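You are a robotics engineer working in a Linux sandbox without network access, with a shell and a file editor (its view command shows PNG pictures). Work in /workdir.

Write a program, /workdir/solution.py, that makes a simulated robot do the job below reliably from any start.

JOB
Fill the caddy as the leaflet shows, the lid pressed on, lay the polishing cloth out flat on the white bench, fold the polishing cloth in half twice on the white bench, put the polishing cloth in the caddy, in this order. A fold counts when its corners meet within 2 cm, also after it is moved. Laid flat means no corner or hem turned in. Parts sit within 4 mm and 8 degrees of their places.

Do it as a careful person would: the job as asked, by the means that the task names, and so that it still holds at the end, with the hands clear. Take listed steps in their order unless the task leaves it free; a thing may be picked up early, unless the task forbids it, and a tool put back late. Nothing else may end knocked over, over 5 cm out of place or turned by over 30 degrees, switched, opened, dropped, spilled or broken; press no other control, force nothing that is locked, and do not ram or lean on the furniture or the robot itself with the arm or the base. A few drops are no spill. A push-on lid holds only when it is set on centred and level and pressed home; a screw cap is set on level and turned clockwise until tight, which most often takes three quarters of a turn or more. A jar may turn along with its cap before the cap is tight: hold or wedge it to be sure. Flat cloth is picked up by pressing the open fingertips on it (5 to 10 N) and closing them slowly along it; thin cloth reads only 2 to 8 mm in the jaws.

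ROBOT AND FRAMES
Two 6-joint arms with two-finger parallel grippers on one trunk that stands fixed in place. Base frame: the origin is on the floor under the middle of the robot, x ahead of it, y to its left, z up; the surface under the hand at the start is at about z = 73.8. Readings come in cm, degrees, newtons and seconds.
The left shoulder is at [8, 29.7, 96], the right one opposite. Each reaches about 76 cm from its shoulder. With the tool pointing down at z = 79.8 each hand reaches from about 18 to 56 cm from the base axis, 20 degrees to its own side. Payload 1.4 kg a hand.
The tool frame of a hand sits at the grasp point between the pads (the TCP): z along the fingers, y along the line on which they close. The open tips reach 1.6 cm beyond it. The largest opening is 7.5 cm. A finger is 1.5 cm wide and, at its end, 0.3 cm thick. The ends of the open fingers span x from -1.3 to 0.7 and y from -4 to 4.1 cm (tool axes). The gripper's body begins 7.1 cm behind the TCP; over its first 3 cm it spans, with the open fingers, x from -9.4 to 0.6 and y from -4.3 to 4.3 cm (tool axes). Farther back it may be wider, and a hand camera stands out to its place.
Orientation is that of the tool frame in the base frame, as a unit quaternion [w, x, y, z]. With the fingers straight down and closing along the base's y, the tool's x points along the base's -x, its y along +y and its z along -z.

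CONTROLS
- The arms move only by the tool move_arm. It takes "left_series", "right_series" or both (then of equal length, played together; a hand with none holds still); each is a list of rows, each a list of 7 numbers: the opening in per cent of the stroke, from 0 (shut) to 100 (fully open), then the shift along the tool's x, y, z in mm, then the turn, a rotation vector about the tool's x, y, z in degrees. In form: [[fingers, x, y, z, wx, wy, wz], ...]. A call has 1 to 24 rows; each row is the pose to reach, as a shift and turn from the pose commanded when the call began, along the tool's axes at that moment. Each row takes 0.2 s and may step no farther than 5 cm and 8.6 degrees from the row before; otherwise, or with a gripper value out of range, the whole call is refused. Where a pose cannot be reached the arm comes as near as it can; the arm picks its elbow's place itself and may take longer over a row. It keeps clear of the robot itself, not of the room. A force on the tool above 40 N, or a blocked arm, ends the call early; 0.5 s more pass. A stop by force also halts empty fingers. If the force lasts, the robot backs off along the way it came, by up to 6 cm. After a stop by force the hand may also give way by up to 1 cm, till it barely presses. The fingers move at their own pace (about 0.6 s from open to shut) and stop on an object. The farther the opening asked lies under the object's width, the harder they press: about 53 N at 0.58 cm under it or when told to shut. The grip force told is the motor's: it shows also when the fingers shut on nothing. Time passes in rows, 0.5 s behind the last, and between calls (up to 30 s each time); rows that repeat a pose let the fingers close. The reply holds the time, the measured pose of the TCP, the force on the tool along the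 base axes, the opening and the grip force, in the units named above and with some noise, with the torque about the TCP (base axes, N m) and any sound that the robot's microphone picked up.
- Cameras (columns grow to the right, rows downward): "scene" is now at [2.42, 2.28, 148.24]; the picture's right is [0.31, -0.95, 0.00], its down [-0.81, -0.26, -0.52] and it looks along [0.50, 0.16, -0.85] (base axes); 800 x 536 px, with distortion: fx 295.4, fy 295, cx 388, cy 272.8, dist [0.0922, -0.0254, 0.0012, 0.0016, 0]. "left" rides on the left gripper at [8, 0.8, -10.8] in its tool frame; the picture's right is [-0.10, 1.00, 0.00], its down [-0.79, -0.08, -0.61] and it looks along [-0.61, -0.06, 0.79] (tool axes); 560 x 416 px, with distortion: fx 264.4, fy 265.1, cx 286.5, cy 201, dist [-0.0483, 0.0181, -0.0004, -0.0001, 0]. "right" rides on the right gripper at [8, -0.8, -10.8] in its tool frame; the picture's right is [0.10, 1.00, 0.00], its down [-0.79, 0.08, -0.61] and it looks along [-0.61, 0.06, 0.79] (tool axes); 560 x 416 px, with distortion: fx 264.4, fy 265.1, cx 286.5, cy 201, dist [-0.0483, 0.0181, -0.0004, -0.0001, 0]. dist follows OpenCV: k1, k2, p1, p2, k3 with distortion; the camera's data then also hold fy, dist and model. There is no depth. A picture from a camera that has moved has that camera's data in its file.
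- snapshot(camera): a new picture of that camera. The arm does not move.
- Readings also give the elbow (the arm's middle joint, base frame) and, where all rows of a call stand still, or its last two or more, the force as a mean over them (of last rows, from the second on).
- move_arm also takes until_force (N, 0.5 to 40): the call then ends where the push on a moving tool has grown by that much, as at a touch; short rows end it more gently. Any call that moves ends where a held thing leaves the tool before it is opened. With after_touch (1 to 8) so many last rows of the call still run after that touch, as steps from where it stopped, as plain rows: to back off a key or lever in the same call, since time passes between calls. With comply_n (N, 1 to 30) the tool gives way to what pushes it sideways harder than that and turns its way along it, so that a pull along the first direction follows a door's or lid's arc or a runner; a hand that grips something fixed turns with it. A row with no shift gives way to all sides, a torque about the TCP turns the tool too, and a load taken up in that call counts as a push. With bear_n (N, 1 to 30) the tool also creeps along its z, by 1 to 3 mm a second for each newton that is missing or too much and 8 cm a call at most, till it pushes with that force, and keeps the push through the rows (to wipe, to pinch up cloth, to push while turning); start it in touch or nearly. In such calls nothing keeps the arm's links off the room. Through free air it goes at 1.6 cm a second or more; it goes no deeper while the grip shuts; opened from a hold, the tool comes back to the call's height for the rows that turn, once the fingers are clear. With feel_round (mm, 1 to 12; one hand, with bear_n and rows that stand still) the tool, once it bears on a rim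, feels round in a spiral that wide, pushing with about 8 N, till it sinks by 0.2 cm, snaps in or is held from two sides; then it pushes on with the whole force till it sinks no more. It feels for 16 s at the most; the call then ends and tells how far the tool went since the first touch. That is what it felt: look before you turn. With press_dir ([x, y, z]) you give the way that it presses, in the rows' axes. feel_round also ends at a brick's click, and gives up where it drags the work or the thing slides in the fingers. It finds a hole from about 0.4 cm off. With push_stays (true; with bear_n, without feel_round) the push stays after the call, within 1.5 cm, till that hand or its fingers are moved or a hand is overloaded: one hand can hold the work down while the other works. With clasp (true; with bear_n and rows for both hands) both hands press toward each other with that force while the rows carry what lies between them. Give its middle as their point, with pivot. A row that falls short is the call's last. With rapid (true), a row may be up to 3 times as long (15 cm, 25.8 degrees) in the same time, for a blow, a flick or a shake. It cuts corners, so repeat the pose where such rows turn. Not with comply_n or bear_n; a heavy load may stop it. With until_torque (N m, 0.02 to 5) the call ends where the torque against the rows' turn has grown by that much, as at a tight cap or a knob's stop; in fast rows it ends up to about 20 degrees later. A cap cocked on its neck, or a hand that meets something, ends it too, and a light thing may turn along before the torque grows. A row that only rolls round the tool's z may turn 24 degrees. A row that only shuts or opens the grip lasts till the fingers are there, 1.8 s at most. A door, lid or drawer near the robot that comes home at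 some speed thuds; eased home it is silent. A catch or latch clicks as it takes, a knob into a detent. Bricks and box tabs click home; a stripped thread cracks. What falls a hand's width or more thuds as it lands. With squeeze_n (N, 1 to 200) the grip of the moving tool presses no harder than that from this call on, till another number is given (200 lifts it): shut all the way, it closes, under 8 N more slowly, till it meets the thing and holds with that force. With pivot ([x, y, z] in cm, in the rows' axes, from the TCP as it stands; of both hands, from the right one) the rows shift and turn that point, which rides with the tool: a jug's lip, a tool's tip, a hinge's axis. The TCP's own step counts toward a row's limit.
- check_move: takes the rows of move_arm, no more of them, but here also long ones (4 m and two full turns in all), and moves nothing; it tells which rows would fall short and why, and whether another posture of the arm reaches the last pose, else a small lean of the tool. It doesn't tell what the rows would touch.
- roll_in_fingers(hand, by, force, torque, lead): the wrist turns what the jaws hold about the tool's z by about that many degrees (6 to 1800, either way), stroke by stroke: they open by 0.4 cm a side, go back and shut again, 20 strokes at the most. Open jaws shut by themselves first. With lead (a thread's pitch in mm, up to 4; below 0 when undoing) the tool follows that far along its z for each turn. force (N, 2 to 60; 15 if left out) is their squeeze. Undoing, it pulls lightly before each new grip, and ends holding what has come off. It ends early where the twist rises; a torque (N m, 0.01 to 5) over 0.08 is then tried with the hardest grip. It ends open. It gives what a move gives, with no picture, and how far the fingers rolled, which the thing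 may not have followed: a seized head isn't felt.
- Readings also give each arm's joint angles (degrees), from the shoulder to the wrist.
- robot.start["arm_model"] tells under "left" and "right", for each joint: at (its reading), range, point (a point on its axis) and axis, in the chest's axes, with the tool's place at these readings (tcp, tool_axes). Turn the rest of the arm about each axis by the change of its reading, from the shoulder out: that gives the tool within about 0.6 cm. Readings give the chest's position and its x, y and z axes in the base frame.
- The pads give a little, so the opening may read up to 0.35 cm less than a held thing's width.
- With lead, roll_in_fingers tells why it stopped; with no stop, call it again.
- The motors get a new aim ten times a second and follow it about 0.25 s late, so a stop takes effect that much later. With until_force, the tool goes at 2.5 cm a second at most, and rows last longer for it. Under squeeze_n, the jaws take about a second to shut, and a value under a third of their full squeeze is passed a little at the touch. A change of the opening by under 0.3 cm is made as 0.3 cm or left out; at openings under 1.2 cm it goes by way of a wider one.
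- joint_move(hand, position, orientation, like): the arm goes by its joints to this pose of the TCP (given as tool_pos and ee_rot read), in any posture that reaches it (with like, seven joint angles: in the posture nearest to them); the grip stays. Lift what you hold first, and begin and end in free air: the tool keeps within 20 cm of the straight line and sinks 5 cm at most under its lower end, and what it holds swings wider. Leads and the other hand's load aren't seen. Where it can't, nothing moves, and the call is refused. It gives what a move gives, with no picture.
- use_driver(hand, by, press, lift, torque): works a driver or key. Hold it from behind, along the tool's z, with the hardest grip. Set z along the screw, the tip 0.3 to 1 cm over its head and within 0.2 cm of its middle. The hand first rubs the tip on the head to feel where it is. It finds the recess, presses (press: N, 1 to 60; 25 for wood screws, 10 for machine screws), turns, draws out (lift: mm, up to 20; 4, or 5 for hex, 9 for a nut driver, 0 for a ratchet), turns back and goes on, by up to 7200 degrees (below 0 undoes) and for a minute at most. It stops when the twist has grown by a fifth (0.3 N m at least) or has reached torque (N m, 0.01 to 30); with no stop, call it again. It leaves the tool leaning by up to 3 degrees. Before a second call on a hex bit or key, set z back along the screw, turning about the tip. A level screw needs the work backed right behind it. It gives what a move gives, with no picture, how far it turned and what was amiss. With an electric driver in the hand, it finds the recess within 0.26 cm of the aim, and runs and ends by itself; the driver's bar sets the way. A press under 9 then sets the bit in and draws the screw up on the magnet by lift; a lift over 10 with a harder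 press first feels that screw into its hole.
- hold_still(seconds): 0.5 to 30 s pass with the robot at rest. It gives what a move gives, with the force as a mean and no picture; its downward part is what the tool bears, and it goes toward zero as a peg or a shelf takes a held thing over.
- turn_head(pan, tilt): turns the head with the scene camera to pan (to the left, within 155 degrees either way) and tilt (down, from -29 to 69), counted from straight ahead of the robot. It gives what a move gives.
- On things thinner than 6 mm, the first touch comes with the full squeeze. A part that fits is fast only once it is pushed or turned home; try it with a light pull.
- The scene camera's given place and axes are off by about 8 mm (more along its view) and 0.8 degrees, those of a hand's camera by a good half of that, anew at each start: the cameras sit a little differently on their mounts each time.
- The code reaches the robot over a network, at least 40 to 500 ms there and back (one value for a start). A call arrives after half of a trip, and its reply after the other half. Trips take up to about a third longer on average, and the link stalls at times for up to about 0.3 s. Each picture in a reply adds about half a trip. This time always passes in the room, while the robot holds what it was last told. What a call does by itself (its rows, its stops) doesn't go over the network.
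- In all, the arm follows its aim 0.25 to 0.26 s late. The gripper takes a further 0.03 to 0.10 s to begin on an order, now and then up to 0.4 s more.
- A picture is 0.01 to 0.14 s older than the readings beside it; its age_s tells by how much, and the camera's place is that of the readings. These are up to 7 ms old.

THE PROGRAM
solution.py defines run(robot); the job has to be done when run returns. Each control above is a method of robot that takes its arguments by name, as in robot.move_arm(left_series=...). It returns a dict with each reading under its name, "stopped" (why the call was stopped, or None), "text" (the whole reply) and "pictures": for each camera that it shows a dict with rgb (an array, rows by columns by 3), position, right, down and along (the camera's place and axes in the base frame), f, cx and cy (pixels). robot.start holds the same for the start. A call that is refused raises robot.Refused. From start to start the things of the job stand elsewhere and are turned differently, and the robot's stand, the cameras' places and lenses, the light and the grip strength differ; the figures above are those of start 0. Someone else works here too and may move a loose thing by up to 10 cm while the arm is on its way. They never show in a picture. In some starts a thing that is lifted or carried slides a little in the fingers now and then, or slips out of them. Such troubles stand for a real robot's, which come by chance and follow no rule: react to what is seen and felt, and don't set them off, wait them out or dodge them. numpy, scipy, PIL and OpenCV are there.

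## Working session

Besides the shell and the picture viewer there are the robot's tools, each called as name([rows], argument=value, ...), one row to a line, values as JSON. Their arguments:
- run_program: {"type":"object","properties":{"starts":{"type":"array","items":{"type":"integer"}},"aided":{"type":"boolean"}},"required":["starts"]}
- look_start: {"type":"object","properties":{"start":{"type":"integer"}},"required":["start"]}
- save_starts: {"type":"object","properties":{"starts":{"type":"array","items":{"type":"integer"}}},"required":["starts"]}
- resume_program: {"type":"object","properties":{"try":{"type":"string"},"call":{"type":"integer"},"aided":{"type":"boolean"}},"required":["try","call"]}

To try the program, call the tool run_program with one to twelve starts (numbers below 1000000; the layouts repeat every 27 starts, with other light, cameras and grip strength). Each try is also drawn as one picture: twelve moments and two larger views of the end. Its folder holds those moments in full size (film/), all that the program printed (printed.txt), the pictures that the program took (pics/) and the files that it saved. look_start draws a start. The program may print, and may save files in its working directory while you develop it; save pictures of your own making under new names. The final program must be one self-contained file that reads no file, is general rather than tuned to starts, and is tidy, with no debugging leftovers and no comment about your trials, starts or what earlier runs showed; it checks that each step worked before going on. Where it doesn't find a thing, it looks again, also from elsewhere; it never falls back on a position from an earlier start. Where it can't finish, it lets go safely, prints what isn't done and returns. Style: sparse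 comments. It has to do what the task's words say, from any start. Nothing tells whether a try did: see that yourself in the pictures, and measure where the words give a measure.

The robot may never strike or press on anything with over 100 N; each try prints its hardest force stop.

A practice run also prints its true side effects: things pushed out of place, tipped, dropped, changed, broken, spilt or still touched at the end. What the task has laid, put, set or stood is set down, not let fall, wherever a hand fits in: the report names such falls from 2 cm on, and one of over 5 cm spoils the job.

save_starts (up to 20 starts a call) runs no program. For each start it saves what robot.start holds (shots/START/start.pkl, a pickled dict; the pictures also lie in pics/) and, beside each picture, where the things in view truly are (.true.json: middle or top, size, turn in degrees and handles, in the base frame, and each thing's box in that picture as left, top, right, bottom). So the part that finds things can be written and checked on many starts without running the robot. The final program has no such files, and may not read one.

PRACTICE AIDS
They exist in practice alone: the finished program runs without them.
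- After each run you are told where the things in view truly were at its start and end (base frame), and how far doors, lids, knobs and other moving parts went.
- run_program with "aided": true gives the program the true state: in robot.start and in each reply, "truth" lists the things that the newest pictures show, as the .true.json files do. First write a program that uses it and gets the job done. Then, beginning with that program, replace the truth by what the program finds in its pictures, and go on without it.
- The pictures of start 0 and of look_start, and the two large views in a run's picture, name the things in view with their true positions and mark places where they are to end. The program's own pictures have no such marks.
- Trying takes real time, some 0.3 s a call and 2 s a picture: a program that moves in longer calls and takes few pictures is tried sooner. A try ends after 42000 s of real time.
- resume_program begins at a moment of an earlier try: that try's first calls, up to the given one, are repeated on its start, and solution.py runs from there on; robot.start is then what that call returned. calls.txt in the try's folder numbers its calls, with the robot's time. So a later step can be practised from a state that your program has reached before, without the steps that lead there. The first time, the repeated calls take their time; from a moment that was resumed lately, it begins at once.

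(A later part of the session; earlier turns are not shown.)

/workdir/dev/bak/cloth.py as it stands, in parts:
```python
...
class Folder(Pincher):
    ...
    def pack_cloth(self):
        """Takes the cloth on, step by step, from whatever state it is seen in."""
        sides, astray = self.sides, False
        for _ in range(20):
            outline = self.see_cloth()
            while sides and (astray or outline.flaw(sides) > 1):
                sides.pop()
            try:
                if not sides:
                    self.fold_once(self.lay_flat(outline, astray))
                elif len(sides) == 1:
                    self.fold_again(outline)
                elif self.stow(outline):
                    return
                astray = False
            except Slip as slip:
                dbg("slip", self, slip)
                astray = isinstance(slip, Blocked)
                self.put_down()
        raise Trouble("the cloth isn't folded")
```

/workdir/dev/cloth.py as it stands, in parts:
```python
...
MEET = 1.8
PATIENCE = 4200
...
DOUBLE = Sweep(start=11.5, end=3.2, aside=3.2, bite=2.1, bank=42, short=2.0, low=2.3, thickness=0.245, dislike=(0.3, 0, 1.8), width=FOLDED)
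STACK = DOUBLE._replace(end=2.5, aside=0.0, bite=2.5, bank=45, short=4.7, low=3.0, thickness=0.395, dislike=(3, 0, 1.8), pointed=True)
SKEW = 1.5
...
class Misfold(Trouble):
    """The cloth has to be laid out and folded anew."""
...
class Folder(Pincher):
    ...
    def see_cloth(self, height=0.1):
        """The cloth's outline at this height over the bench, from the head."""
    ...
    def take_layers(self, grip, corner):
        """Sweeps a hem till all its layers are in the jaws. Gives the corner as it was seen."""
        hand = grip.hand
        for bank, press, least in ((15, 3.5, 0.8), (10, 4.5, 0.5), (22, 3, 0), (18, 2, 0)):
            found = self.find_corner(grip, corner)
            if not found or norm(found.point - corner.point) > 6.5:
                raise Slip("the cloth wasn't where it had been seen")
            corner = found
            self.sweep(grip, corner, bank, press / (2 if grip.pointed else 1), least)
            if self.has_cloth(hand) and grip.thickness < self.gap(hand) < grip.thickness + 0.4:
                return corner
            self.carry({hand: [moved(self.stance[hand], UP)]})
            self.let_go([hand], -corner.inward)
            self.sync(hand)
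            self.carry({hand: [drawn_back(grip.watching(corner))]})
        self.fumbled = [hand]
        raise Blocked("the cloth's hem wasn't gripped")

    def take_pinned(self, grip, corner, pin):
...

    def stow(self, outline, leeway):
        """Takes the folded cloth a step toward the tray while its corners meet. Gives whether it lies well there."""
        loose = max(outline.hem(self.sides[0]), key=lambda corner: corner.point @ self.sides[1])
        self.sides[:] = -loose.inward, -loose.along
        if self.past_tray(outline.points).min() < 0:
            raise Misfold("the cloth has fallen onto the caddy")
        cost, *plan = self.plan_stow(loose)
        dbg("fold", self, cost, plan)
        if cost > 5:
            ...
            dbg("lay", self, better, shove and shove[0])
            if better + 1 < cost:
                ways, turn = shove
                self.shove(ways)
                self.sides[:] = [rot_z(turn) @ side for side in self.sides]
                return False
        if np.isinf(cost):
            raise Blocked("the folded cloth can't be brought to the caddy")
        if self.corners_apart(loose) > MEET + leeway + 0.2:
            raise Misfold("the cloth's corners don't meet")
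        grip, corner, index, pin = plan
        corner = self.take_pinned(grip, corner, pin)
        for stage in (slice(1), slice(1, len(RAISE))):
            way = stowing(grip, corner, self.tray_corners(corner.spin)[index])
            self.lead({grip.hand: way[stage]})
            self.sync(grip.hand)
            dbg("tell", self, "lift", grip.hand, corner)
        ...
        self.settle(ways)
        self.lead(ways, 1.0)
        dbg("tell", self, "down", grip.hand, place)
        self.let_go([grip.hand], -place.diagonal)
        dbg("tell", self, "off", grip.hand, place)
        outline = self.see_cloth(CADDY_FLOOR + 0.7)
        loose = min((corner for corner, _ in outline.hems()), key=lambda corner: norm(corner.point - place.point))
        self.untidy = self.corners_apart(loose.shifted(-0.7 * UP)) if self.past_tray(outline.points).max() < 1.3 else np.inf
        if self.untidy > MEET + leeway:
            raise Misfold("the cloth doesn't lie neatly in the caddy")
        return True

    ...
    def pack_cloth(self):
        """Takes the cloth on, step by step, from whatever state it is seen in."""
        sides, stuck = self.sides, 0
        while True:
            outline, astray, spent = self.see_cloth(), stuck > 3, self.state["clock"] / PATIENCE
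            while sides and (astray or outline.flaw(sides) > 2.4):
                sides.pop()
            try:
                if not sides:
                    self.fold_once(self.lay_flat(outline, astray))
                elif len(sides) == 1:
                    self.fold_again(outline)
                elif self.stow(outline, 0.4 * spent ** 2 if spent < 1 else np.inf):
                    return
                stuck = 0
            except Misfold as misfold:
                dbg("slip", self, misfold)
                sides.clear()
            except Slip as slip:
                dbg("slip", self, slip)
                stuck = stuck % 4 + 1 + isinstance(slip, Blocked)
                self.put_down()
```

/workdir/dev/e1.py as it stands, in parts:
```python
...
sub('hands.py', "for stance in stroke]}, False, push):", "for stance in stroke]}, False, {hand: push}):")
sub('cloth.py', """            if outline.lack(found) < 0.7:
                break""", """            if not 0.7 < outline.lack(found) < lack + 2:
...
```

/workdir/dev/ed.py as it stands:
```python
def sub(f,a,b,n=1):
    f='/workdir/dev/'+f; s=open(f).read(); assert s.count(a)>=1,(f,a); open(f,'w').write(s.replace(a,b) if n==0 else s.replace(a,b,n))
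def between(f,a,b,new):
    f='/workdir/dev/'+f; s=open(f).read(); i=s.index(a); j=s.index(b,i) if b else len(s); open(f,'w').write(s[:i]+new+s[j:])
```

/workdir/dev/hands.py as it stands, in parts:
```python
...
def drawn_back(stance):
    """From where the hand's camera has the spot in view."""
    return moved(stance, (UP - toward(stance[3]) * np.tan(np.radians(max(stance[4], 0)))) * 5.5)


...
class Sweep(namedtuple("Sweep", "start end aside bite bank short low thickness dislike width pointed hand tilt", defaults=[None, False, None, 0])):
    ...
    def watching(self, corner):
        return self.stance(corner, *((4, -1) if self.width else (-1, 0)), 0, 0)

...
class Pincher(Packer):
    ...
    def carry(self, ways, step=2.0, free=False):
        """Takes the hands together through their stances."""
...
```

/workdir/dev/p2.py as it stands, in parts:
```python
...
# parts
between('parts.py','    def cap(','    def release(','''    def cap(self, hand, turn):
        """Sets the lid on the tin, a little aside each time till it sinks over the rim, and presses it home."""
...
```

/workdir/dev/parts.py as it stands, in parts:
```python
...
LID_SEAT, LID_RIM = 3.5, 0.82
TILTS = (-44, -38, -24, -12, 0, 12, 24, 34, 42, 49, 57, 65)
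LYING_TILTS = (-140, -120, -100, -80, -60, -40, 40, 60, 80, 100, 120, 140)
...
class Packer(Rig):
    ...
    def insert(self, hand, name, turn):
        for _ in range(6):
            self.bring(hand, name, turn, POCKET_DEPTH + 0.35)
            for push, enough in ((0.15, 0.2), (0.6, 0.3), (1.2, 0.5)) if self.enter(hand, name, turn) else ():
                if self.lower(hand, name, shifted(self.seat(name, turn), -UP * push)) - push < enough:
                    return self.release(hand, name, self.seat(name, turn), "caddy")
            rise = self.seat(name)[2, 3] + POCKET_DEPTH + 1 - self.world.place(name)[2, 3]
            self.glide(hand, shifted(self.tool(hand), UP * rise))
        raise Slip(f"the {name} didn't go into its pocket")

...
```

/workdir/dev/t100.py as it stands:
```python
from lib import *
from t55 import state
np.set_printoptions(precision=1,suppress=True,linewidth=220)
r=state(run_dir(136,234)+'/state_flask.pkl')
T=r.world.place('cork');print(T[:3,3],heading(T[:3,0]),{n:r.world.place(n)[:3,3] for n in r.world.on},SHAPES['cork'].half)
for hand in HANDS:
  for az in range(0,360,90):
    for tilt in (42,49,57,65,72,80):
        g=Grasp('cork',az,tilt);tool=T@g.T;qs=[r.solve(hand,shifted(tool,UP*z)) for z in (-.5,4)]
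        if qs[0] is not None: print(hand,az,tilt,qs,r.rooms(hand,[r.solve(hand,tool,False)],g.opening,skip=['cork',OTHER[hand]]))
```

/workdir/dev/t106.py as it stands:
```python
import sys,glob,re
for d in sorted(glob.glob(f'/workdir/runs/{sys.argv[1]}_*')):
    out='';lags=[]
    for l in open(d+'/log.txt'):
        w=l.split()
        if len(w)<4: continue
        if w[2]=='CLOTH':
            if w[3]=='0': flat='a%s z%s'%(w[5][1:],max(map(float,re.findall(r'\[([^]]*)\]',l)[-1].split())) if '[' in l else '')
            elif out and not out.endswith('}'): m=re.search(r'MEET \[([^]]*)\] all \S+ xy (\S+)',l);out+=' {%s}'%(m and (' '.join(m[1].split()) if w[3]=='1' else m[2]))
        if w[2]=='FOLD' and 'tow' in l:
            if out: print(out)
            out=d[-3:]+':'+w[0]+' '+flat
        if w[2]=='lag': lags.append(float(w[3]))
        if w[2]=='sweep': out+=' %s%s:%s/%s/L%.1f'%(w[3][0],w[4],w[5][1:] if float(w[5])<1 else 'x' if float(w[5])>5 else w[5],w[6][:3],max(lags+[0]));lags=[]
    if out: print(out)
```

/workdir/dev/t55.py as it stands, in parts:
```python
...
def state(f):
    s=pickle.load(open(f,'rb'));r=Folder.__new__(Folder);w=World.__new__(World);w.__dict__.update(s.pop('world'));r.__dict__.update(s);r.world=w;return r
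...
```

```bash
cd /workdir/dev; python - <<'E'
from ed import *
sub('parts.py','(0.6, 0.3), (1.2, 0.5))','(0.6, 0.3), (1.2, 1.2))')
sub('parts.py','42, 49, 57, 65)','42, 49, 57, 61, 65)')
E
sed -i 's/for tilt in (42,49,57,65,72,80)/for tilt in (57,59,61,63,65)/' t100.py; python t100.py; sed -n 1,260p parts.py
```

```text
[71.6  3.4 72.9] 88.93668913665498 {'leaflet': array([79.2, 11.8, 72.9]), 'caddy': array([ 61.7, -22.5,  72.9]), 'tin': array([ 73.4, -16.7,  73.7]), 'lid': array([ 73.4, -16.8,  77.1]), 'flask': array([ 72.1, -26.4,  73.7]), 'cork': array([71.6,  3.4, 72.9]), 'stand': array([62.4, -1.9, 72.9]), 'brush': array([ 72.6, -21.9,  73.6])} [1.8 2.5 2.4]
left 270 59 [array([-25.7,  84.5,  30.9,   7.4,  19.9, -14.9]), array([-25.7,  79.1,  31.7,  12.1,  19.9, -14.9])] [[ 1.3 20.3  8. ]]
left 270 61 [array([-25.9,  82.4,  37. ,   1.4,  20.5, -14.2]), array([-25.9,  76.7,  38.2,   5.9,  20.5, -14.2])] [[ 0.8 20.3  8. ]]
left 270 63 [array([-26.1,  81. ,  41.5,  -3.8,  21.1, -13.5]), array([-26.1,  75.1,  43.1,   0.5,  21.1, -13.5])] [[ 0.2 20.3  8. ]]
left 270 65 [array([-26.3,  80.1,  45.2,  -8.7,  21.7, -12.8]), array([-26.3,  74. ,  47.1,  -4.4,  21.7, -12.8])] [[-0.3 20.2  8. ]]


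# ---------------------------------------------------------------- filling the caddy

PAD = np.array([0.0, 0.0, 0.9])
SIGHT_LINE = np.linspace([2.5, 0, -2], [7, 0, -9], 6)
TIPS_AT = {"tin": 2.85, "lid": 0.22, "brush": 8.3, "flask": 3.5, "cork": 2.95}
LID_SEAT, LID_RIM = 3.5, 0.82
TILTS = (-44, -38, -24, -12, 0, 12, 24, 34, 42, 49, 57, 61, 65)
LYING_TILTS = (-140, -120, -100, -80, -60, -40, 40, 60, 80, 100, 120, 140)
SURE = {"caddy": 0.7, "tin": 0.55, "lid": 0.62, "brush": 0.52, "flask": 0.52, "cork": 0.68, "stand": 0.68}


class Grasp:
    """The tool's pose in a part's axes, and the part's width there."""

    def __init__(self, name, azimuth, tilt):
        shape, R = SHAPES[name], tool_axes(azimuth, tilt)
        self.azimuth, self.tilt = azimuth, tilt
        self.T = pose(R, np.r_[-(R @ PAD)[:2], TIPS_AT[name] + tip_drop(R)])
        self.width = 2 * (np.abs(R[:2, 1]) @ shape.half[:2] if isinstance(shape, Box) else shape.radius)
        self.opening = min(self.width + 2.0, STROKE)


class Packer(Rig):
    mishaps = ()

    def unfold(self, hand, goal):
        """Takes a folded arm's camera round its own shoulder, reaching out no farther than is needed."""
        for _ in range(8):
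            q = self.q[hand]
            way = through(q, np.r_[goal[0], q[1:3], 5, 0, 0], goal - [0, 0, 0, 20, 0, 0])
            if q[2] < 150 or not self.go(hand, thinned(hand, way, 0.4)):
                return
            self.go(hand, [self.q[hand] - [0, 0, 0, 4, 0, 0]])

    def find_room(self):
        """Draws the arms in, then finds the bench and the leaflet."""
        pan, tilt = self.state["head pan, tilt"]
        ways = {}
        for hand in HANDS:
            tucked = np.array([pan + 5 * SIDE[hand], -48, 100, 80, 0, 0])
            self.unfold(hand, tucked)
            T = self.tool(hand)
            rise = self.line(hand, shifted(T, UP * max(0, 96 - T[2, 3])), 3, ease=False)
            ways[hand] = [(q, self.grip[hand]) for q in thinned(hand, [*rise, *through(rise[-1], tucked)])]
        self.follow(ways)
        for hand in HANDS:
            self.sync(hand)
        for turn in (0, -12, 12, 0):
            if turn or "bench" in self.world.slot:
                self.read(self.robot.turn_head(pan=pan + turn, tilt=tilt))
            view = self.look()
            level = 74.0
            self.world.reset("bench", find_bench(view, level) + [level], [1.5, 1.5, 1.5, 1.0])
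            if self.observe(view, "bench", 0.6) >= 0.6:
                break
        else:
            raise Trouble("the bench wasn't found")
        self.balance(view)
        score, T = find_leaflet(view, self.bench)
        if score > 0.35:
            self.world.put("leaflet", T)
        self.survey()

    def calibrate(self, hand):
        """Learns where a hand truly is by looking at the things that the head has seen."""
        self.park([OTHER[hand]])
        things = [self.world.place(name)[:3, 3] for name in self.world.riders(None) if name != "leaflet"]
        middle, count = np.mean(things, 0), 0
        for aside, far in ((0, 32), (-14, 28), (10, 28), (0, 40), (-20, 40)):
            if self.peer(hand, middle + self.bench[:3, 1] * aside, far):
                view = self.look(hand)
                support = self.world.observe_all(view)
                dbg("calibrate", self, hand, support, self.world.joint_error(hand, self.q[hand]))
                if support >= 0.25:
                    count += 1
                    for name in ["bench"] + self.world.riders(None):
                        if name == "bench" or (name != "leaflet" and self.in_sight(view, name) > 0.5):
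                            self.observe(view, name, 0.6)
            if count == 2:
                return

    def track(self, view, name):
        """Finds a thing on the bench afresh; forgets it if its place shows empty."""
        world = self.world
        taken = [(other, world.place(other)) for other in world.riders(None)
                 if name != other in ("caddy", "leaflet") or {name, other} == {"stand", "cork"}]
        score, T = find_thing(view, name, self.bench, taken)
        if name in PARTS and name != "lid" and score < 0.74:
            lying = find_thing(view, name, self.bench, taken, True)
            score, T = lying if lying[0] > score + 0.08 else (score, T)
        dbg("track", self, view, name, score, T)
        if score < SURE[name]:
            if name in PARTS and name in world.on and self.in_sight(view, name) > 0.7:
                world.forget(name)
            return False
        upright = T[2, 2] > 0.9
        spin = 0.0 if upright and isinstance(SHAPES[name], Lathe) else 4.0
        same = name in world.on and world.on[name] is None
        if same:
            d = untwist(inv(world.place(name)) @ T)
            period = {"cork": 180, "stand": 90}.get(name, 360)
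            same = norm(d[:3]) < 1.5 and abs(wrap(norm(d[3:]), period)) < 12
        if same:
            world.loosen(name, [0.12, 0.12, 0, 0, 0, spin / 6])
        else:
            world.put(name, T if spin else pose(p=T[:3, 3]), [1.0, 1.0, 0, 0, 0, spin])
        if self.observe(view, name) < 0.5 and same:
            world.put(name, T if spin else pose(p=T[:3, 3]), [1.0, 1.0, 0, 0, 0, spin])
            self.observe(view, name)
        return True

    def survey(self, wanted=("caddy",)):
        """Looks over the bench with the head; for what is missing, with the arms elsewhere and then from the hands."""
        def missing():
            return [name for name in wanted if name not in self.world.on]

        unseen = plane_grid(self.bench @ pose(p=[-13, 0, 0]), (20, 45), 5).reshape(-1, 3)
        for attempt in range(3):
            self.park(watch=unseen)
            view = self.look()
            self.scan(view, missing() if attempt else ("caddy",) + PARTS + ("stand",))
            if not attempt:
                self.heap = heap_points(view, self.bench, ~self.cover(view, "bench"))
            unseen = unseen[~view.shows(view.project(unseen))]
            if not missing() or not len(unseen):
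                break
        for hand, aside in (("right", -22), ("left", 18), ("right", 0), ("left", 0), ("right", -36)):
            if missing():
                self.park([OTHER[hand]])
                if self.peer(hand, apply(self.bench, [-16, aside, 0])):
                    view = self.look(hand)
                    self.world.observe_all(view)
                    self.scan(view, missing())
        if missing():
            raise Trouble(f"the {missing()[0]} wasn't found")

    def scan(self, view, names):
        for name in names:
            if self.world.on.get(name) is None:
                self.track(view, name)

    def peer(self, hand, point, far=30.0):
        """Points a hand's camera at a spot."""
        qs, cost = [], []
        ahead = heading(point - arm_root(hand))
        for tilt in (-30, -15, 0, 15):
            for turn in (-50, -25, 0, 25, 50):
                R = tool_axes(ahead + turn, tilt)
                q = self.solve(hand, pose(R, point - R @ apply(self.world.mount(hand), [0, -0.25 * far, far])))
                if q is not None:
                    qs.append(q)
                    cost.append(abs(tilt + 15) + 0.4 * abs(turn))
        cost = np.array(cost) + 1e3 * (self.room(hand, qs, STROKE) < 2) if qs else [1e3]
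        return np.min(cost) < 1e3 and not self.travel(hand, qs[np.argmin(cost)], STROKE)

    # Planning

    def seat(self, name, turn=0.0):
        """Where a part belongs, turned about its axis."""
        if name == "lid":
            return self.world.place("tin") @ pose(rot_z(turn), UP * LID_SEAT)
        return self.world.place("caddy") @ pose(rot_z(turn), [POCKET[name], POCKET_ROW, CADDY_FLOOR])

    def misgiving(self, hand, name, tool):
        """Against a pose in which something hides the part from the hand's camera, or in which it went wrong before."""
        hidden = max(0, 1 - self.distance(apply(tool, SIGHT_LINE), [name, "cloth"]).min())
        changes = [untwist(inv(tool) @ T) for other, T in self.mishaps if other == hand]
        return 1.5 * hidden + sum(norm(d[:3]) < 12 and norm(d[3:]) < 35 for d in changes)

    def holds(self, name, T, tilts, taking):
        """How good each (hand, tilt, azimuth) is for taking or leaving the part at T."""
        shape, found = SHAPES[name], {}
        for hand in HANDS:
            trials = {}
            for tilt in tilts:
                for azimuth in range(0, 360, 90 if isinstance(shape, Box) else 10):
                    grasp = Grasp(name, azimuth, tilt)
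                    tool = T @ grasp.T
                    if abs(tool[2, 1]) > 0.1 or tool[2, 2] > -0.4:
                        continue
                    qs = [self.solve(hand, shifted(tool, UP * z)) for z in (-0.5, 4.0)]
                    if qs[0] is not None and qs[1] is not None:
                        gap = round(grasp.opening if taking else grasp.width + 0.7, 1)
                        trials.setdefault(gap, []).append((tilt, azimuth, self.solve(hand, tool, False), qs[1]))
            for gap, entries in trials.items():
                skip = [name, OTHER[hand]] + ["tin"] * (name == "lid" and not taking)
                low, high = (self.room(hand, [e[k] for e in entries], gap, skip=skip) for k in (2, 3))
                for (tilt, azimuth, q, above), room in zip(entries, np.minimum(low, high)):
                    slack = np.min([np.minimum(v - JOINT_MIN, JOINT_MAX - v) for v in (q, above)])
                    if room > 0.25:
                        found[hand, tilt, azimuth] = (-3 * max(0, 1.5 - room) ** 2 - 0.03 * max(0, 10 - slack) ** 2
                                                      - (tilt / 45) ** 2 - (q[4] / 90) ** 2 - (q[5] / 130) ** 2
                                                      - self.misgiving(hand, name, self.world.tool(hand, q)))
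        return found

    def transfer(self, name, takes, leaves):
        """The best way to take and leave with one grasp: (score, hand, grasp, turn at the end)."""
        period = 180 if isinstance(SHAPES[name], Box) else 1
        ends = {}
        for (hand, tilt, azimuth), score in leaves.items():
            key = (hand, tilt, azimuth % period)
            ends[key] = max(ends.get(key, (-np.inf, 0)), (score, azimuth))
        best = (-np.inf,)
        for (hand, tilt, azimuth), score in takes.items():
            end, final = ends.get((hand, tilt, azimuth % period), (-np.inf, 0))
            if score + end > best[0]:
                best = (score + end, hand, Grasp(name, azimuth, tilt), final - azimuth)
        return best

    def free_spots(self, name, count):
        spots = plane_grid(self.bench @ pose(p=[-15, -4, 0]), (13, 28), 2.0).reshape(-1, 3)
        free = np.minimum(*(self.distance(spots + UP * z, [name]) for z in (1, 4)))
        reach = np.max([np.abs(norm(spots[:, :2] - arm_root(hand)[:2]) - 38) for hand in HANDS], 0)
        brink = np.maximum(14 - BENCH_HALF[0] - apply(inv(self.bench), spots)[:, 0], 0)
        chosen = []
        for k in np.argsort(0.2 * reach - free + 0.5 * brink):
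            if free[k] > SHAPES[name].radius + 1.5 and all(norm(spots[k] - other) > 9 for other in chosen):
                chosen.append(spots[k])
        return chosen[:count]

    def plan(self, name):
        """The next move of a part: (hand, grasp, turn, bench pose or None for its seat)."""
        T = self.world.place(name)
        tilts = TILTS if T[2, 2] > 0.9 else (-62, -54, -46, 54, 60, 66)
        takes = self.holds(name, T, tilts, True)
        leaves = self.holds(name, self.seat(name), TILTS, False)
        best = self.transfer(name, takes, leaves) + (None,)
        if best[0] < -5:
            for spot in self.free_spots(name, 7):
                for turn in range(0, 180, 30) if isinstance(SHAPES[name], Box) else [0]:
                    relay = pose(rot_z(turn), spot)
                    first = self.transfer(name, takes, self.holds(name, relay, tilts, False))
                    if first[0] - 2 > best[0]:
                        score = first[0] - 2 + max(self.transfer(name, self.holds(name, relay, TILTS, True), leaves)[0], -40)
                        best = max(best, (score, *first[1:], relay), key=by_score)
        if np.isinf(best[0]) and T[2, 2] < 0.9:
            takes = self.holds(name, T, LYING_TILTS, True)
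            for spot, hand in itertools.product(self.free_spots(name, 3), HANDS):
                R = rot_z(heading(arm_root(hand) - spot) - heading(T[:3, 2])) @ T[:3, :3]
                relay = pose(R, np.r_[spot[:2] - R[:2, 2] * SHAPES[name].height / 2, T[2, 3]])
                score, *move = self.transfer(name, takes, self.holds(name, relay, LYING_TILTS, False))
                best = max(best, (score - norm(spot - arm_root(hand)), *move, relay), key=by_score)
        dbg("plan", self, name, best, len(takes), len(leaves))
        if not np.isfinite(best[0]) or not leaves:
            raise Blocked(f"no hand can bring the {name} to its place")
        return best[1:]

    # Handling

    def sight(self, hand, name):
        """Looks at a loose part from close by. False if it isn't where it was thought to be."""
        view = self.look(hand)
        before = self.world.place(name)
        self.world.loosen(name, [0.15, 0.15, 0, 0, 0, 1.0 * (isinstance(SHAPES[name], Box) or before[2, 2] < 0.9)])
        for other in self.world.riders(None):
            if other in ("leaflet", name) or self.in_sight(view, other) < 0.6:
                continue
            if norm(self.world.place(other)[:3, 3] - before[:3, 3]) < 14 + SHAPES[other].radius:
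```

```bash
cd /workdir/dev; python - <<'E'
from ed import *
sub('cloth.py','thickness=0.395','thickness=0.425')
sub('cloth.py','''            self.carry({hand: [drawn_back(grip.watching(corner))]})
        self.fumbled''','''            self.carry({hand: [drawn_back(grip.watching(corner))]})
            if grip.pointed and self.leeway() < 0.25:
                raise Misfold("the cloth's layers may have been pushed apart")
        self.fumbled''')
sub('cloth.py','''    def stow(self, outline, leeway):''','''    def leeway(self):
        """Grows with the time spent."""
        spent = self.state["clock"] / PATIENCE
        return 0.4 * spent ** 2 if spent < 1 else np.inf

    def stow(self, outline):''')
sub('cloth.py','MEET + leeway + 0.2','MEET + self.leeway() + 0.2')
sub('cloth.py','self.untidy > MEET + leeway:','self.untidy > MEET + self.leeway():')
sub('cloth.py','''outline, astray, spent = self.see_cloth(), stuck > 3, self.state["clock"] / PATIENCE''','''outline, astray = self.see_cloth(), stuck > 3''')
sub('cloth.py','''self.stow(outline, 0.4 * spent ** 2 if spent < 1 else np.inf)''','self.stow(outline)')
E
cat lg; python t106.py 136
```

```text
#!/bin/bash
# lg run start from to [exclude]
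d=$(ls -d /workdir/runs/$(printf %03d $1)_start$2* | head -1)
awk -v a=$3 -v b=$4 '$1+0>=a&&$1+0<=b' $d/log.txt | grep -v "${5:-zzzz}" | cut -c1-${6:-130} | tr -s ' '
229:368 a.99 z1.4 l15:.21/2.1/L0.2 r15:.20/1.5/L0.1 {0.5 2.6} l15:.28/1.2/L0.3 {3.0}
229:750 a.96 z1.2 l15:.19/1.4/L0.8 r15:.20/1.5/L0.4 {1.4 0.7} l15:.34/1.4/L0.7 {1.2}
229:1186 a.93 z0.6 l15:.19/1.3/L0.8 r15:x/0.0/L0.4 r10:x/0.0/L0.6 r22:.21/0.1/L0.6 {1.2 1.4} l15:.28/1.6/L0.2 {2.1}
230:374 a.01 z2.2 l15:.20/1.1/L0.6 r15:x/0.0/L0.1 r10:x/0.0/L0.2 r22:.22/0.0/L0.3 {1.5 0.8} l15:.29/1.5/L0.4 {1.2} r15:.48/2.3/L0.3 {1.3}
231:311 a.98 z0.8 r15:.20/1.2/L0.4 l15:.20/1.5/L0.5 {1.7 1.3} l15:.29/1.7/L0.3 {2.1} r15:.43/3.1/L0.8 {2.0}
232:545 a.99 z1.6 r15:.20/1.2/L0.5 l15:x/0.0/L0.5 l10:x/0.0/L1.2 l22:.28/0.1/L0.4 {0.7 3.4} l15:1.20/1.1/L0.4 l10:.32/1.7/L0.4 {1.4}
232:928 a.96 z1.7 l15:.20/1.8/L1.7 r15:.20/1.8/L0.9 {1.1 1.3} l15:.32/1.3/L0.3 {2.1}
232:1222 a.95 z0.3 l15:.20/1.4/L0.9 r15:.20/1.8/L0.4 {2.6 1.3} l15:.28/1.2/L0.9 {1.6}
233:304 a.98 z1.0 l15:x/0.0/L0.1 l10:.21/0.6/L0.1 r15:x/0.0/L0.1 r10:x/0.0/L0.0 r22:.29/0.1/L0.0 {1.3 2.4} l15:.29/1.4/L0.4 {1.1} r15:.50/3.2/L0.4 {1.4}
235:440 a.98 z1.4 r15:x/0.0/L0.4 r10:x/0.0/L0.1 r22:.22/0.0/L0.4 l15:x/0.5/L0.2 l10:.00/0.5/L0.3 l22:.00/0.6/L0.3 l18:.00/0.5/L0.1
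235:628 a.00 z1.0 r15:.20/1.4/L0.0 l15:x/0.5/L0.1 l10:.00/0.6/L0.1 l22:.00/0.6/L0.0 l18:.00/0.1/L0.0
235:777 a.99 z1.9 r15:.19/1.0/L0.1 l15:x/0.0/L0.4 l10:.00/0.5/L0.2 l22:.19/0.1/L2.1 {0.5 1.8} l15:.29/1.5/L0.4 {0.6} r15:.50/2.8/L0.4 {1.4}
236:277 a.97 z1.1 l15:x/0.0/L5.2 l10:x/0.0/L5.0 l22:.00/0.0/L5.4 l18:.22/1.0/L1.8 r15:.22/1.6/L0.2 {1.3 0.3} l15:.29/1.2/L0.7 {1.1} r15:.46/3.4/L0.3 {1.8}
236:875 a.97 z1.1 l15:x/0.6/L3.0 l10:x/0.2/L5.3 l18:.20/0.8/L4.5 r15:.20/1.9/L0.3 {0.9 0.6} l15:.31/1.4/L0.7 {1.5} r15:.37/3.4/L0.9 r10:.42/3.5/L1.4 {12.4}
236:1239 a.98 z1.8 r15:.20/1.6/L0.0 l15:.20/1.8/L0.5 {1.9 2.4} l15:.35/0.9/L0.8 {2.3}
237:356 a.98 z1.5 r15:.19/1.1/L0.7 l15:.20/1.6/L0.2 {0.8 0.4} l15:.29/1.7/L0.8 {1.1} r15:.48/2.8/L0.1 {1.4}
238:519 a.98 z1.0 r15:.20/1.2/L0.4 l15:x/0.0/L0.2 l10:x/0.0/L0.4 l22:.20/0.0/L0.3 {1.5 0.8} l15:.28/1.5/L0.3 {1.1} r15:.34/3.1/L1.1 r10:.50/3.5/L1.2 {7.5}
239:368 a.96 z1.8 r15:.19/0.9/L0.5 l15:x/0.6/L0.7 l10:.00/0.8/L0.7 l22:.00/0.6/L2.2 l18:.00/0.6/L0.5
239:458 a.96 z1.7 r15:x/0.1/L0.1 r10:.19/0.8/L0.9 l15:x/0.7/L0.9 l10:.00/0.8/L0.9 l22:.00/0.7/L0.7 l18:.00/0.6/L0.6
239:625 a.99 z1.5 r15:x/0.1/L0.3 r10:x/0.2/L0.6 r22:.26/0.0/L0.6 l15:x/0.2/L0.7 l10:x/0.0/L2.2 l22:.22/0.0/L0.1 {2.7 1.8} l15:.29/1.8/L0.0 {2.4}
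239:988 a.97 z1.0 r15:.19/1.2/L0.7 l15:.19/1.5/L0.2 {1.6 0.5} l15:.29/1.1/L0.1 {2.0}
```

```bash
cd /workdir/dev; for s in 229 232 236 239; do echo == $s; ./lg 136 $s 0 9999 | grep -E " (slip|apart|side|stage) " | cut -c1-150; done; python t106.py 135
```

```text
== 229
== 232
== 236
 like=np.r_[-side * q[0], q[1], 0, q[2:4], 90 + side * q[4], -side * q[5]].tolist())
== 239
216:319 a.97 z1.8 l15:x/0.0/L0.0 l22:x/0.0/L0.0 l10:.19/1.5/L0.0 r15:x/0.0/L0.0 r22:x/0.0/L0.0 r10:x/0.2/L0.0 r18:.22/0.6/L0.0 {0.2 0.4} l15:.28/1.4/L0.0 {2.6} r15:.47/2.4/L0.0 {2.6}
216:809 a.99 z0.7 r15:.19/1.8/L0.0 l15:.19/1.5/L0.0 {0.9 1.4} l15:.31/1.0/L0.0 {1.7} r15:.37/3.5/L0.0 r22:.47/3.4/L0.0 {3.1}
217:338 a.99 z2.1 l15:x/0.8/L0.0 l22:x/0.4/L0.0 l10:.20/1.0/L0.0 r15:.20/1.5/L0.0 {0.9 0.3} l15:.30/0.9/L0.0 {1.0} r15:.36/1.0/L0.0 r22:.46/2.3/L0.0 {1.7}
217:728 a.00 z1.8 l15:x/0.5/L0.0 l22:.20/0.7/L0.0 r15:.20/1.3/L0.0 {1.2 1.4} l15:.30/1.3/L0.0 {1.3} r15:.49/2.8/L0.0 {1.8}
217:1033 a.99 z0.7 l15:.20/1.3/L0.0 r15:.20/1.4/L0.0 {1.3 1.2} l15:.33/1.8/L0.0 {1.4} r15:.49/2.7/L0.0 {1.1}
218:412 a.98 z0.5 l15:.18/1.4/L0.0 r15:.18/2.0/L0.0 {1.8 0.9} r15:.30/2.2/L0.0 {2.1} r15:.44/3.5/L0.0 {1.2}
218:680 a.00 z0.9 l15:.18/2.0/L0.0 r15:x/0.0/L0.0 r22:x/0.0/L0.0 r10:x/0.0/L0.0 r18:.26/0.0/L0.0 {2.5 1.3} r15:.26/1.6/L0.0 {2.0} r15:.48/3.2/L0.0 {1.1}
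218:1090 a.96 z1.5 l15:.22/1.8/L0.0 r15:x/0.4/L0.0 r22:x/0.4/L0.0 r10:x/0.3/L0.0 r18:.18/0.4/L0.0 {0.7 2.1} r15:.30/1.8/L0.0 {2.4}
219:575 a.99 z1.0 r15:x/0.0/L0.0 r22:x/0.2/L0.0 r10:x/0.0/L0.0 r18:.00/0.0/L0.0
219:647 a.99 z1.0 l15:.20/1.2/L0.0 r15:x/0.0/L0.0 r22:x/0.0/L0.0 r10:x/0.1/L0.0 r18:.20/0.0/L0.0 {1.3 0.7} l15:.27/1.6/L0.0 {2.3} r15:.51/3.2/L0.0 {2.3}
219:1076 a.97 z1.7 l15:.20/1.0/L0.0
219:1241 a.97 z1.2 l15:.20/0.9/L0.0
221:356 a.99 z2.1 r15:.19/1.0/L0.0 l15:.19/1.4/L0.0 {1.1 1.3} l15:.28/1.4/L0.0 {1.7} r15:.47/1.9/L0.0 {1.3}
221:656 a.97 z2.3 l15:.19/1.6/L0.0 r15:x/0.6/L0.0 r22:x/0.2/L0.0 r10:.22/0.4/L0.0 {1. 2.5} l15:.31/1.4/L0.0 {3.1} r15:.47/2.3/L0.0 {2.7}
222:297 a.98 z2.1 r15:.19/1.1/L0.0 l15:x/0.0/L0.0 l22:x/0.0/L0.0 l10:x/0.0/L0.0 l18:.22/0.0/L0.0 {0.6 1.5} l15:.30/1.3/L0.0 {1.5} r15:.49/2.7/L0.0 {1.6}
222:893 a.98 z1.7 r15:.19/1.5/L0.0 l15:x/0.0/L0.0 l22:x/0.0/L0.0 l10:x/0.0/L0.0 l18:.19/0.0/L0.0 {1.6 1.8} l15:x/0.4/L0.0 l22:.22/1.3/L0.0 l10:.35/1.7/L0.0 {2.7} r15:.46/3.0/L0.0 {1.4}
223:343 a.97 z0.9 l15:x/0.0/L0.0 l22:x/0.0/L0.0 l10:x/0.0/L0.0 l18:.00/0.0/L0.0
223:403 a.97 z0.9 r15:.20/0.9/L0.0 l15:x/0.0/L0.0 l22:x/0.0/L0.0 l10:x/0.0/L0.0 l18:.20/0.0/L0.0 {1.6 2.1} l15:.20/1.8/L0.0 l22:.26/1.6/L0.0 {2.3} r15:.46/2.6/L0.0 {1.6}
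223:808 a.96 z1.7 r15:x/0.0/L0.0
223:878 a.98 z1.2 r15:.20/1.4/L0.0 l15:x/0.0/L0.0 l22:x/0.0/L0.0 l10:x/0.0/L0.0 l18:.00/0.0/L0.0
223:957 a.97 z1.2 r15:.20/1.4/L0.0 l15:x/0.3/L0.0 l22:x/0.6/L0.0 l10:x/0.0/L0.0 l18:.20/0.0/L0.0 {1.9 0.8} l15:.31/1.6/L0.0 {3.4} r15:.53/3.0/L0.0 {4.0}
224:442 a.97 z0.4 r15:.20/1.1/L0.0 l15:.20/1.2/L0.0 {0.5 1.7} l15:x/0.4/L0.0 l22:.21/0.9/L0.0 l10:.29/1.4/L0.0 {1.6} r15:.48/1.8/L0.0 {2.1}
224:819 a.98 z1.4 r15:.21/1.2/L0.0 l15:.20/1.2/L0.0 {0.2 0.6} l15:.20/1.3/L0.0 l22:.32/1.8/L0.0 {2.1} r15:.46/3.2/L0.0 {3.1}
225:395 a.95 z1.4 r15:.19/1.0/L0.0 l15:x/0.0/L0.0 l22:x/0.0/L0.0 l10:x/0.0/L0.0 l18:.24/0.0/L0.0 {1.2 2.2} l15:.34/1.5/L0.0 {3.7} r15:.53/3.2/L0.0 {4.8}
225:740 a.98 z2.3 l15:x/0.0/L0.0 l22:x/0.0/L0.0 l10:x/0.0/L0.0 l18:.24/0.0/L0.0 r15:x/0.2/L0.0 r22:x/0.6/L0.0 r10:x/0.3/L0.0 r18:.26/0.6/L0.0 {1.1 2.2} l15:.29/1.9/L0.0 {2.2} r15:.36/2.9/L0.0 r22:.36/3.5/L0.0 r10:.36/3.5/L0.0 r18:.36/3.5/L0.0 {2.4} r15:.36/3.5/L0.0 r22:.36/3.5/L0.0 r10:.36/3.3/L0.0 r18:.43/3.5/L0.0 {3.1}
225:1170 a.96 z1.8 l15:.19/1.1/L0.0
227:477 a.99 z1.8 l15:x/0.0/L0.0 l22:.24/0.9/L0.0 r15:x/0.0/L0.0 r22:x/0.0/L0.0 r10:x/0.1/L0.0 r18:.24/0.0/L0.0 {2.2 2.3} l15:.24/1.5/L0.0 l22:.24/1.7/L0.0 l10:.28/1.7/L0.0 {1.5} r15:.53/2.7/L0.0 {1.7}
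227:1109 a.98 z2.0 r15:x/0.0/L0.0 r22:x/0.0/L0.0 r10:x/0.0/L0.0 r18:.24/0.1/L0.0 l15:x/0.8/L0.0 l22:x/0.0/L0.0 l10:x/0.2/L0.0 l18:.98/0.2/L0.0
227:1303 a.98 z0.9 r15:x/0.0/L0.0
```

```bash
cd /workdir/dev; d=$(ls -d /workdir/runs/136_start229*); ls $d | head -20; head -c 1500 $d/log.txt; echo; tail -5 $d/log.txt | cut -c1-200
```

```text
c1035_top.jpg
c1079_top.jpg
c1128_top.jpg
c1163_top.jpg
c1181_top.jpg
c1186_top.jpg
c1257_top.jpg
c1293_top.jpg
c1304_top.jpg
c1310_top.jpg
c155_top.jpg
c178_top.jpg
c257_top.jpg
c303_top.jpg
c336_top.jpg
c353_top.jpg
c368_top.jpg
c420_top.jpg
c456_top.jpg
c468_top.jpg
3 4s     follow l n10 [-2.58 -0.3  -0.33  0.24  1.41 -1.29] r n9 [ 0.12 -0.43  0.12 -0.06  0.46 -0.03] 
6 6s    obs None bench 0.77 
6 6s    route left 15 0.80 [2.6 2.6]
7 9s     follow l n4 [-1.34  0.4   0.48 -0.24  0.55 -0.32] 
8 9s   track None caddy 0.96 [ 45.75 -18.02  75.65] False
8 9s    obs None caddy 0.97 err [0.04 1.21 0.64]
8 9s   track None tin 0.89 [49.15 27.47 75.44] False
8 9s    obs None tin 0.93 err [-0.56  0.99  0.6 ]
8 9s   track None lid 0.95 [38.38 23.61 75.44] False
8 9s    obs None lid 0.97 err [-0.43  0.8   0.68]
8 9s   track None brush 0.68 [31.21 -3.34 75.44] False
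8 9s    obs None brush 0.78 err [0.04 0.96 0.65]
8 9s   track None flask 0.89 [46.6   8.01 75.45] False
8 9s    obs None flask 0.96 err [-0.39  1.01  0.68]
8 9s   track None cork 0.91 [34.77  4.58 75.43] False
8 9s    obs None cork 0.95 err [-0.24  0.98  0.6 ]
8 9s   track None stand 0.94 [51.43  0.43 75.42] False
8 9s    obs None stand 1.00 err [-0.27  1.24  0.62]
8 9s    route left 47 0.80 [2.6 2.6]
9 16s     follow l n16 [ 0.63 -0.37  0.09  0.2  -0.69  0.34] 
10 16s calibrate left 0.7713167 [ 0.72 -0.05  0.24  1.61  1.63  0.64]
10 16s    obs left bench 0.71 
10 16s    obs left caddy 0.96 err [-0.03  1.05  0.51]
10 16s    obs left tin 0.78 err [-0.61  1.02  0.41]
10 16s    obs left lid 0.92 err [-0.49  0.76  0.5 ]
10 16s    obs left brush 0.76 err [-0.12  0.78  0.46]
10 16s    obs left flask 0.81 err [-0.4   0.88  0.48]
10 16s    obs left cork 0.84 err [-0.3   0.82  0.38]
10 16s    obs l
  File "solution.py", line 3311, in f
    if _time.time() - _D.t0 > globals().get('LIMIT', 3000): raise KeyError('time')
                                                            ^^^^^^^^^^^^^^^^^^^^^^
KeyError: 'time'
```

```bash
cd /workdir/dev; for s in 229 232 236 239; do echo == $s; ./lg 136 $s 0 9999 | grep -iE "(slip|apart|side|stage|misfold)" | grep -v like= | cut -c1-130; done
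```

```text
== 229
44 69s STAGE tin
82 126s STAGE lid
114 166s STAGE brush
133 198s STAGE flask
152 232s STAGE cork
155 240s STAGE s155
336 656s STAGE s336
353 705s STAGE s353
368 741s STAGE s368
420 844s STAGE s420
472 971s SLIP the cloth's corners don't meet
729 1515s STAGE s729
745 1563s STAGE s745
750 1575s STAGE s750
801 1676s STAGE s801
838 1760s STAGE s838
850 1793s STAGE s850
854 1802s SLIP the cloth's corners don't meet
1163 2524s STAGE s1163
1181 2574s STAGE s1181
1186 2586s STAGE s1186
1257 2729s STAGE s1257
1293 2813s STAGE s1293
1304 2850s STAGE s1304
1308 2859s SLIP the cloth's corners don't meet
== 232
40 74s STAGE tin
75 124s STAGE lid
108 179s STAGE brush
132 217s STAGE flask
134 221s SLIP the cork wasn't where it had been seen
167 280s STAGE cork
170 290s STAGE s170
350 711s SLIP the cloth wasn't gripped
513 1095s STAGE s513
531 1151s STAGE s531
545 1195s STAGE s545
620 1361s STAGE s620
635 1419s STAGE s635
687 1545s STAGE s687
699 1598s STAGE s699
703 1609s SLIP the cloth's corners don't meet
912 2106s STAGE s912
928 2155s STAGE s928
982 2275s STAGE s982
1018 2366s STAGE s1018
1031 2423s STAGE s1031
1035 2449s SLIP the cloth's corners don't meet
1211 2875s STAGE s1211
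1222 2908s STAGE s1222
1273 3024s STAGE s1273
1311 3118s STAGE s1311
== 236
54 69s STAGE tin
83 102s STAGE lid
122 145s STAGE brush
147 183s STAGE flask
169 211s STAGE cork
171 217s STAGE s171
262 415s STAGE s262
277 456s STAGE s277
366 624s STAGE s366
402 702s STAGE s402
413 733s STAGE s413
456 829s SLIP the cloth doesn't lie neatly in the caddy
745 1396s SLIP the cloth wasn't gripped
871 1677s STAGE s871
875 1691s STAGE s875
959 1854s STAGE s959
997 1934s STAGE s997
1008 1965s STAGE s1008
1061 2078s SLIP the cloth doesn't lie neatly in the caddy
1190 2333s STAGE s1190
1224 2435s STAGE s1224
1239 2473s STAGE s1239
1289 2568s STAGE s1289
1327 2648s STAGE s1327
1338 2681s STAGE s1338
1342 2689s SLIP the cloth's corners don't meet
== 239
45 64s STAGE tin
74 100s STAGE lid
96 130s STAGE brush
120 170s STAGE flask
166 228s STAGE cork
169 236s STAGE s169
171 271s SLIP the cloth wasn't where it had been seen
364 712s STAGE s364
368 724s STAGE s368
447 884s SLIP the cloth's hem wasn't gripped
454 903s STAGE s454
458 916s STAGE s458
547 1096s SLIP the cloth's hem wasn't gripped
555 1116s STAGE s555
603 1227s STAGE s603
618 1271s STAGE s618
625 1291s STAGE s625
722 1487s STAGE s722
758 1568s STAGE s758
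769 1607s STAGE s769
773 1617s SLIP the cloth's corners don't meet
956 1989s STAGE s956
972 2036s STAGE s972
988 2077s STAGE s988
1041 2186s STAGE s1041
1078 2271s STAGE s1078
1089 2310s STAGE s1089
1093 2320s SLIP the cloth's corners don't meet
1302 2817s STAGE s1302
```

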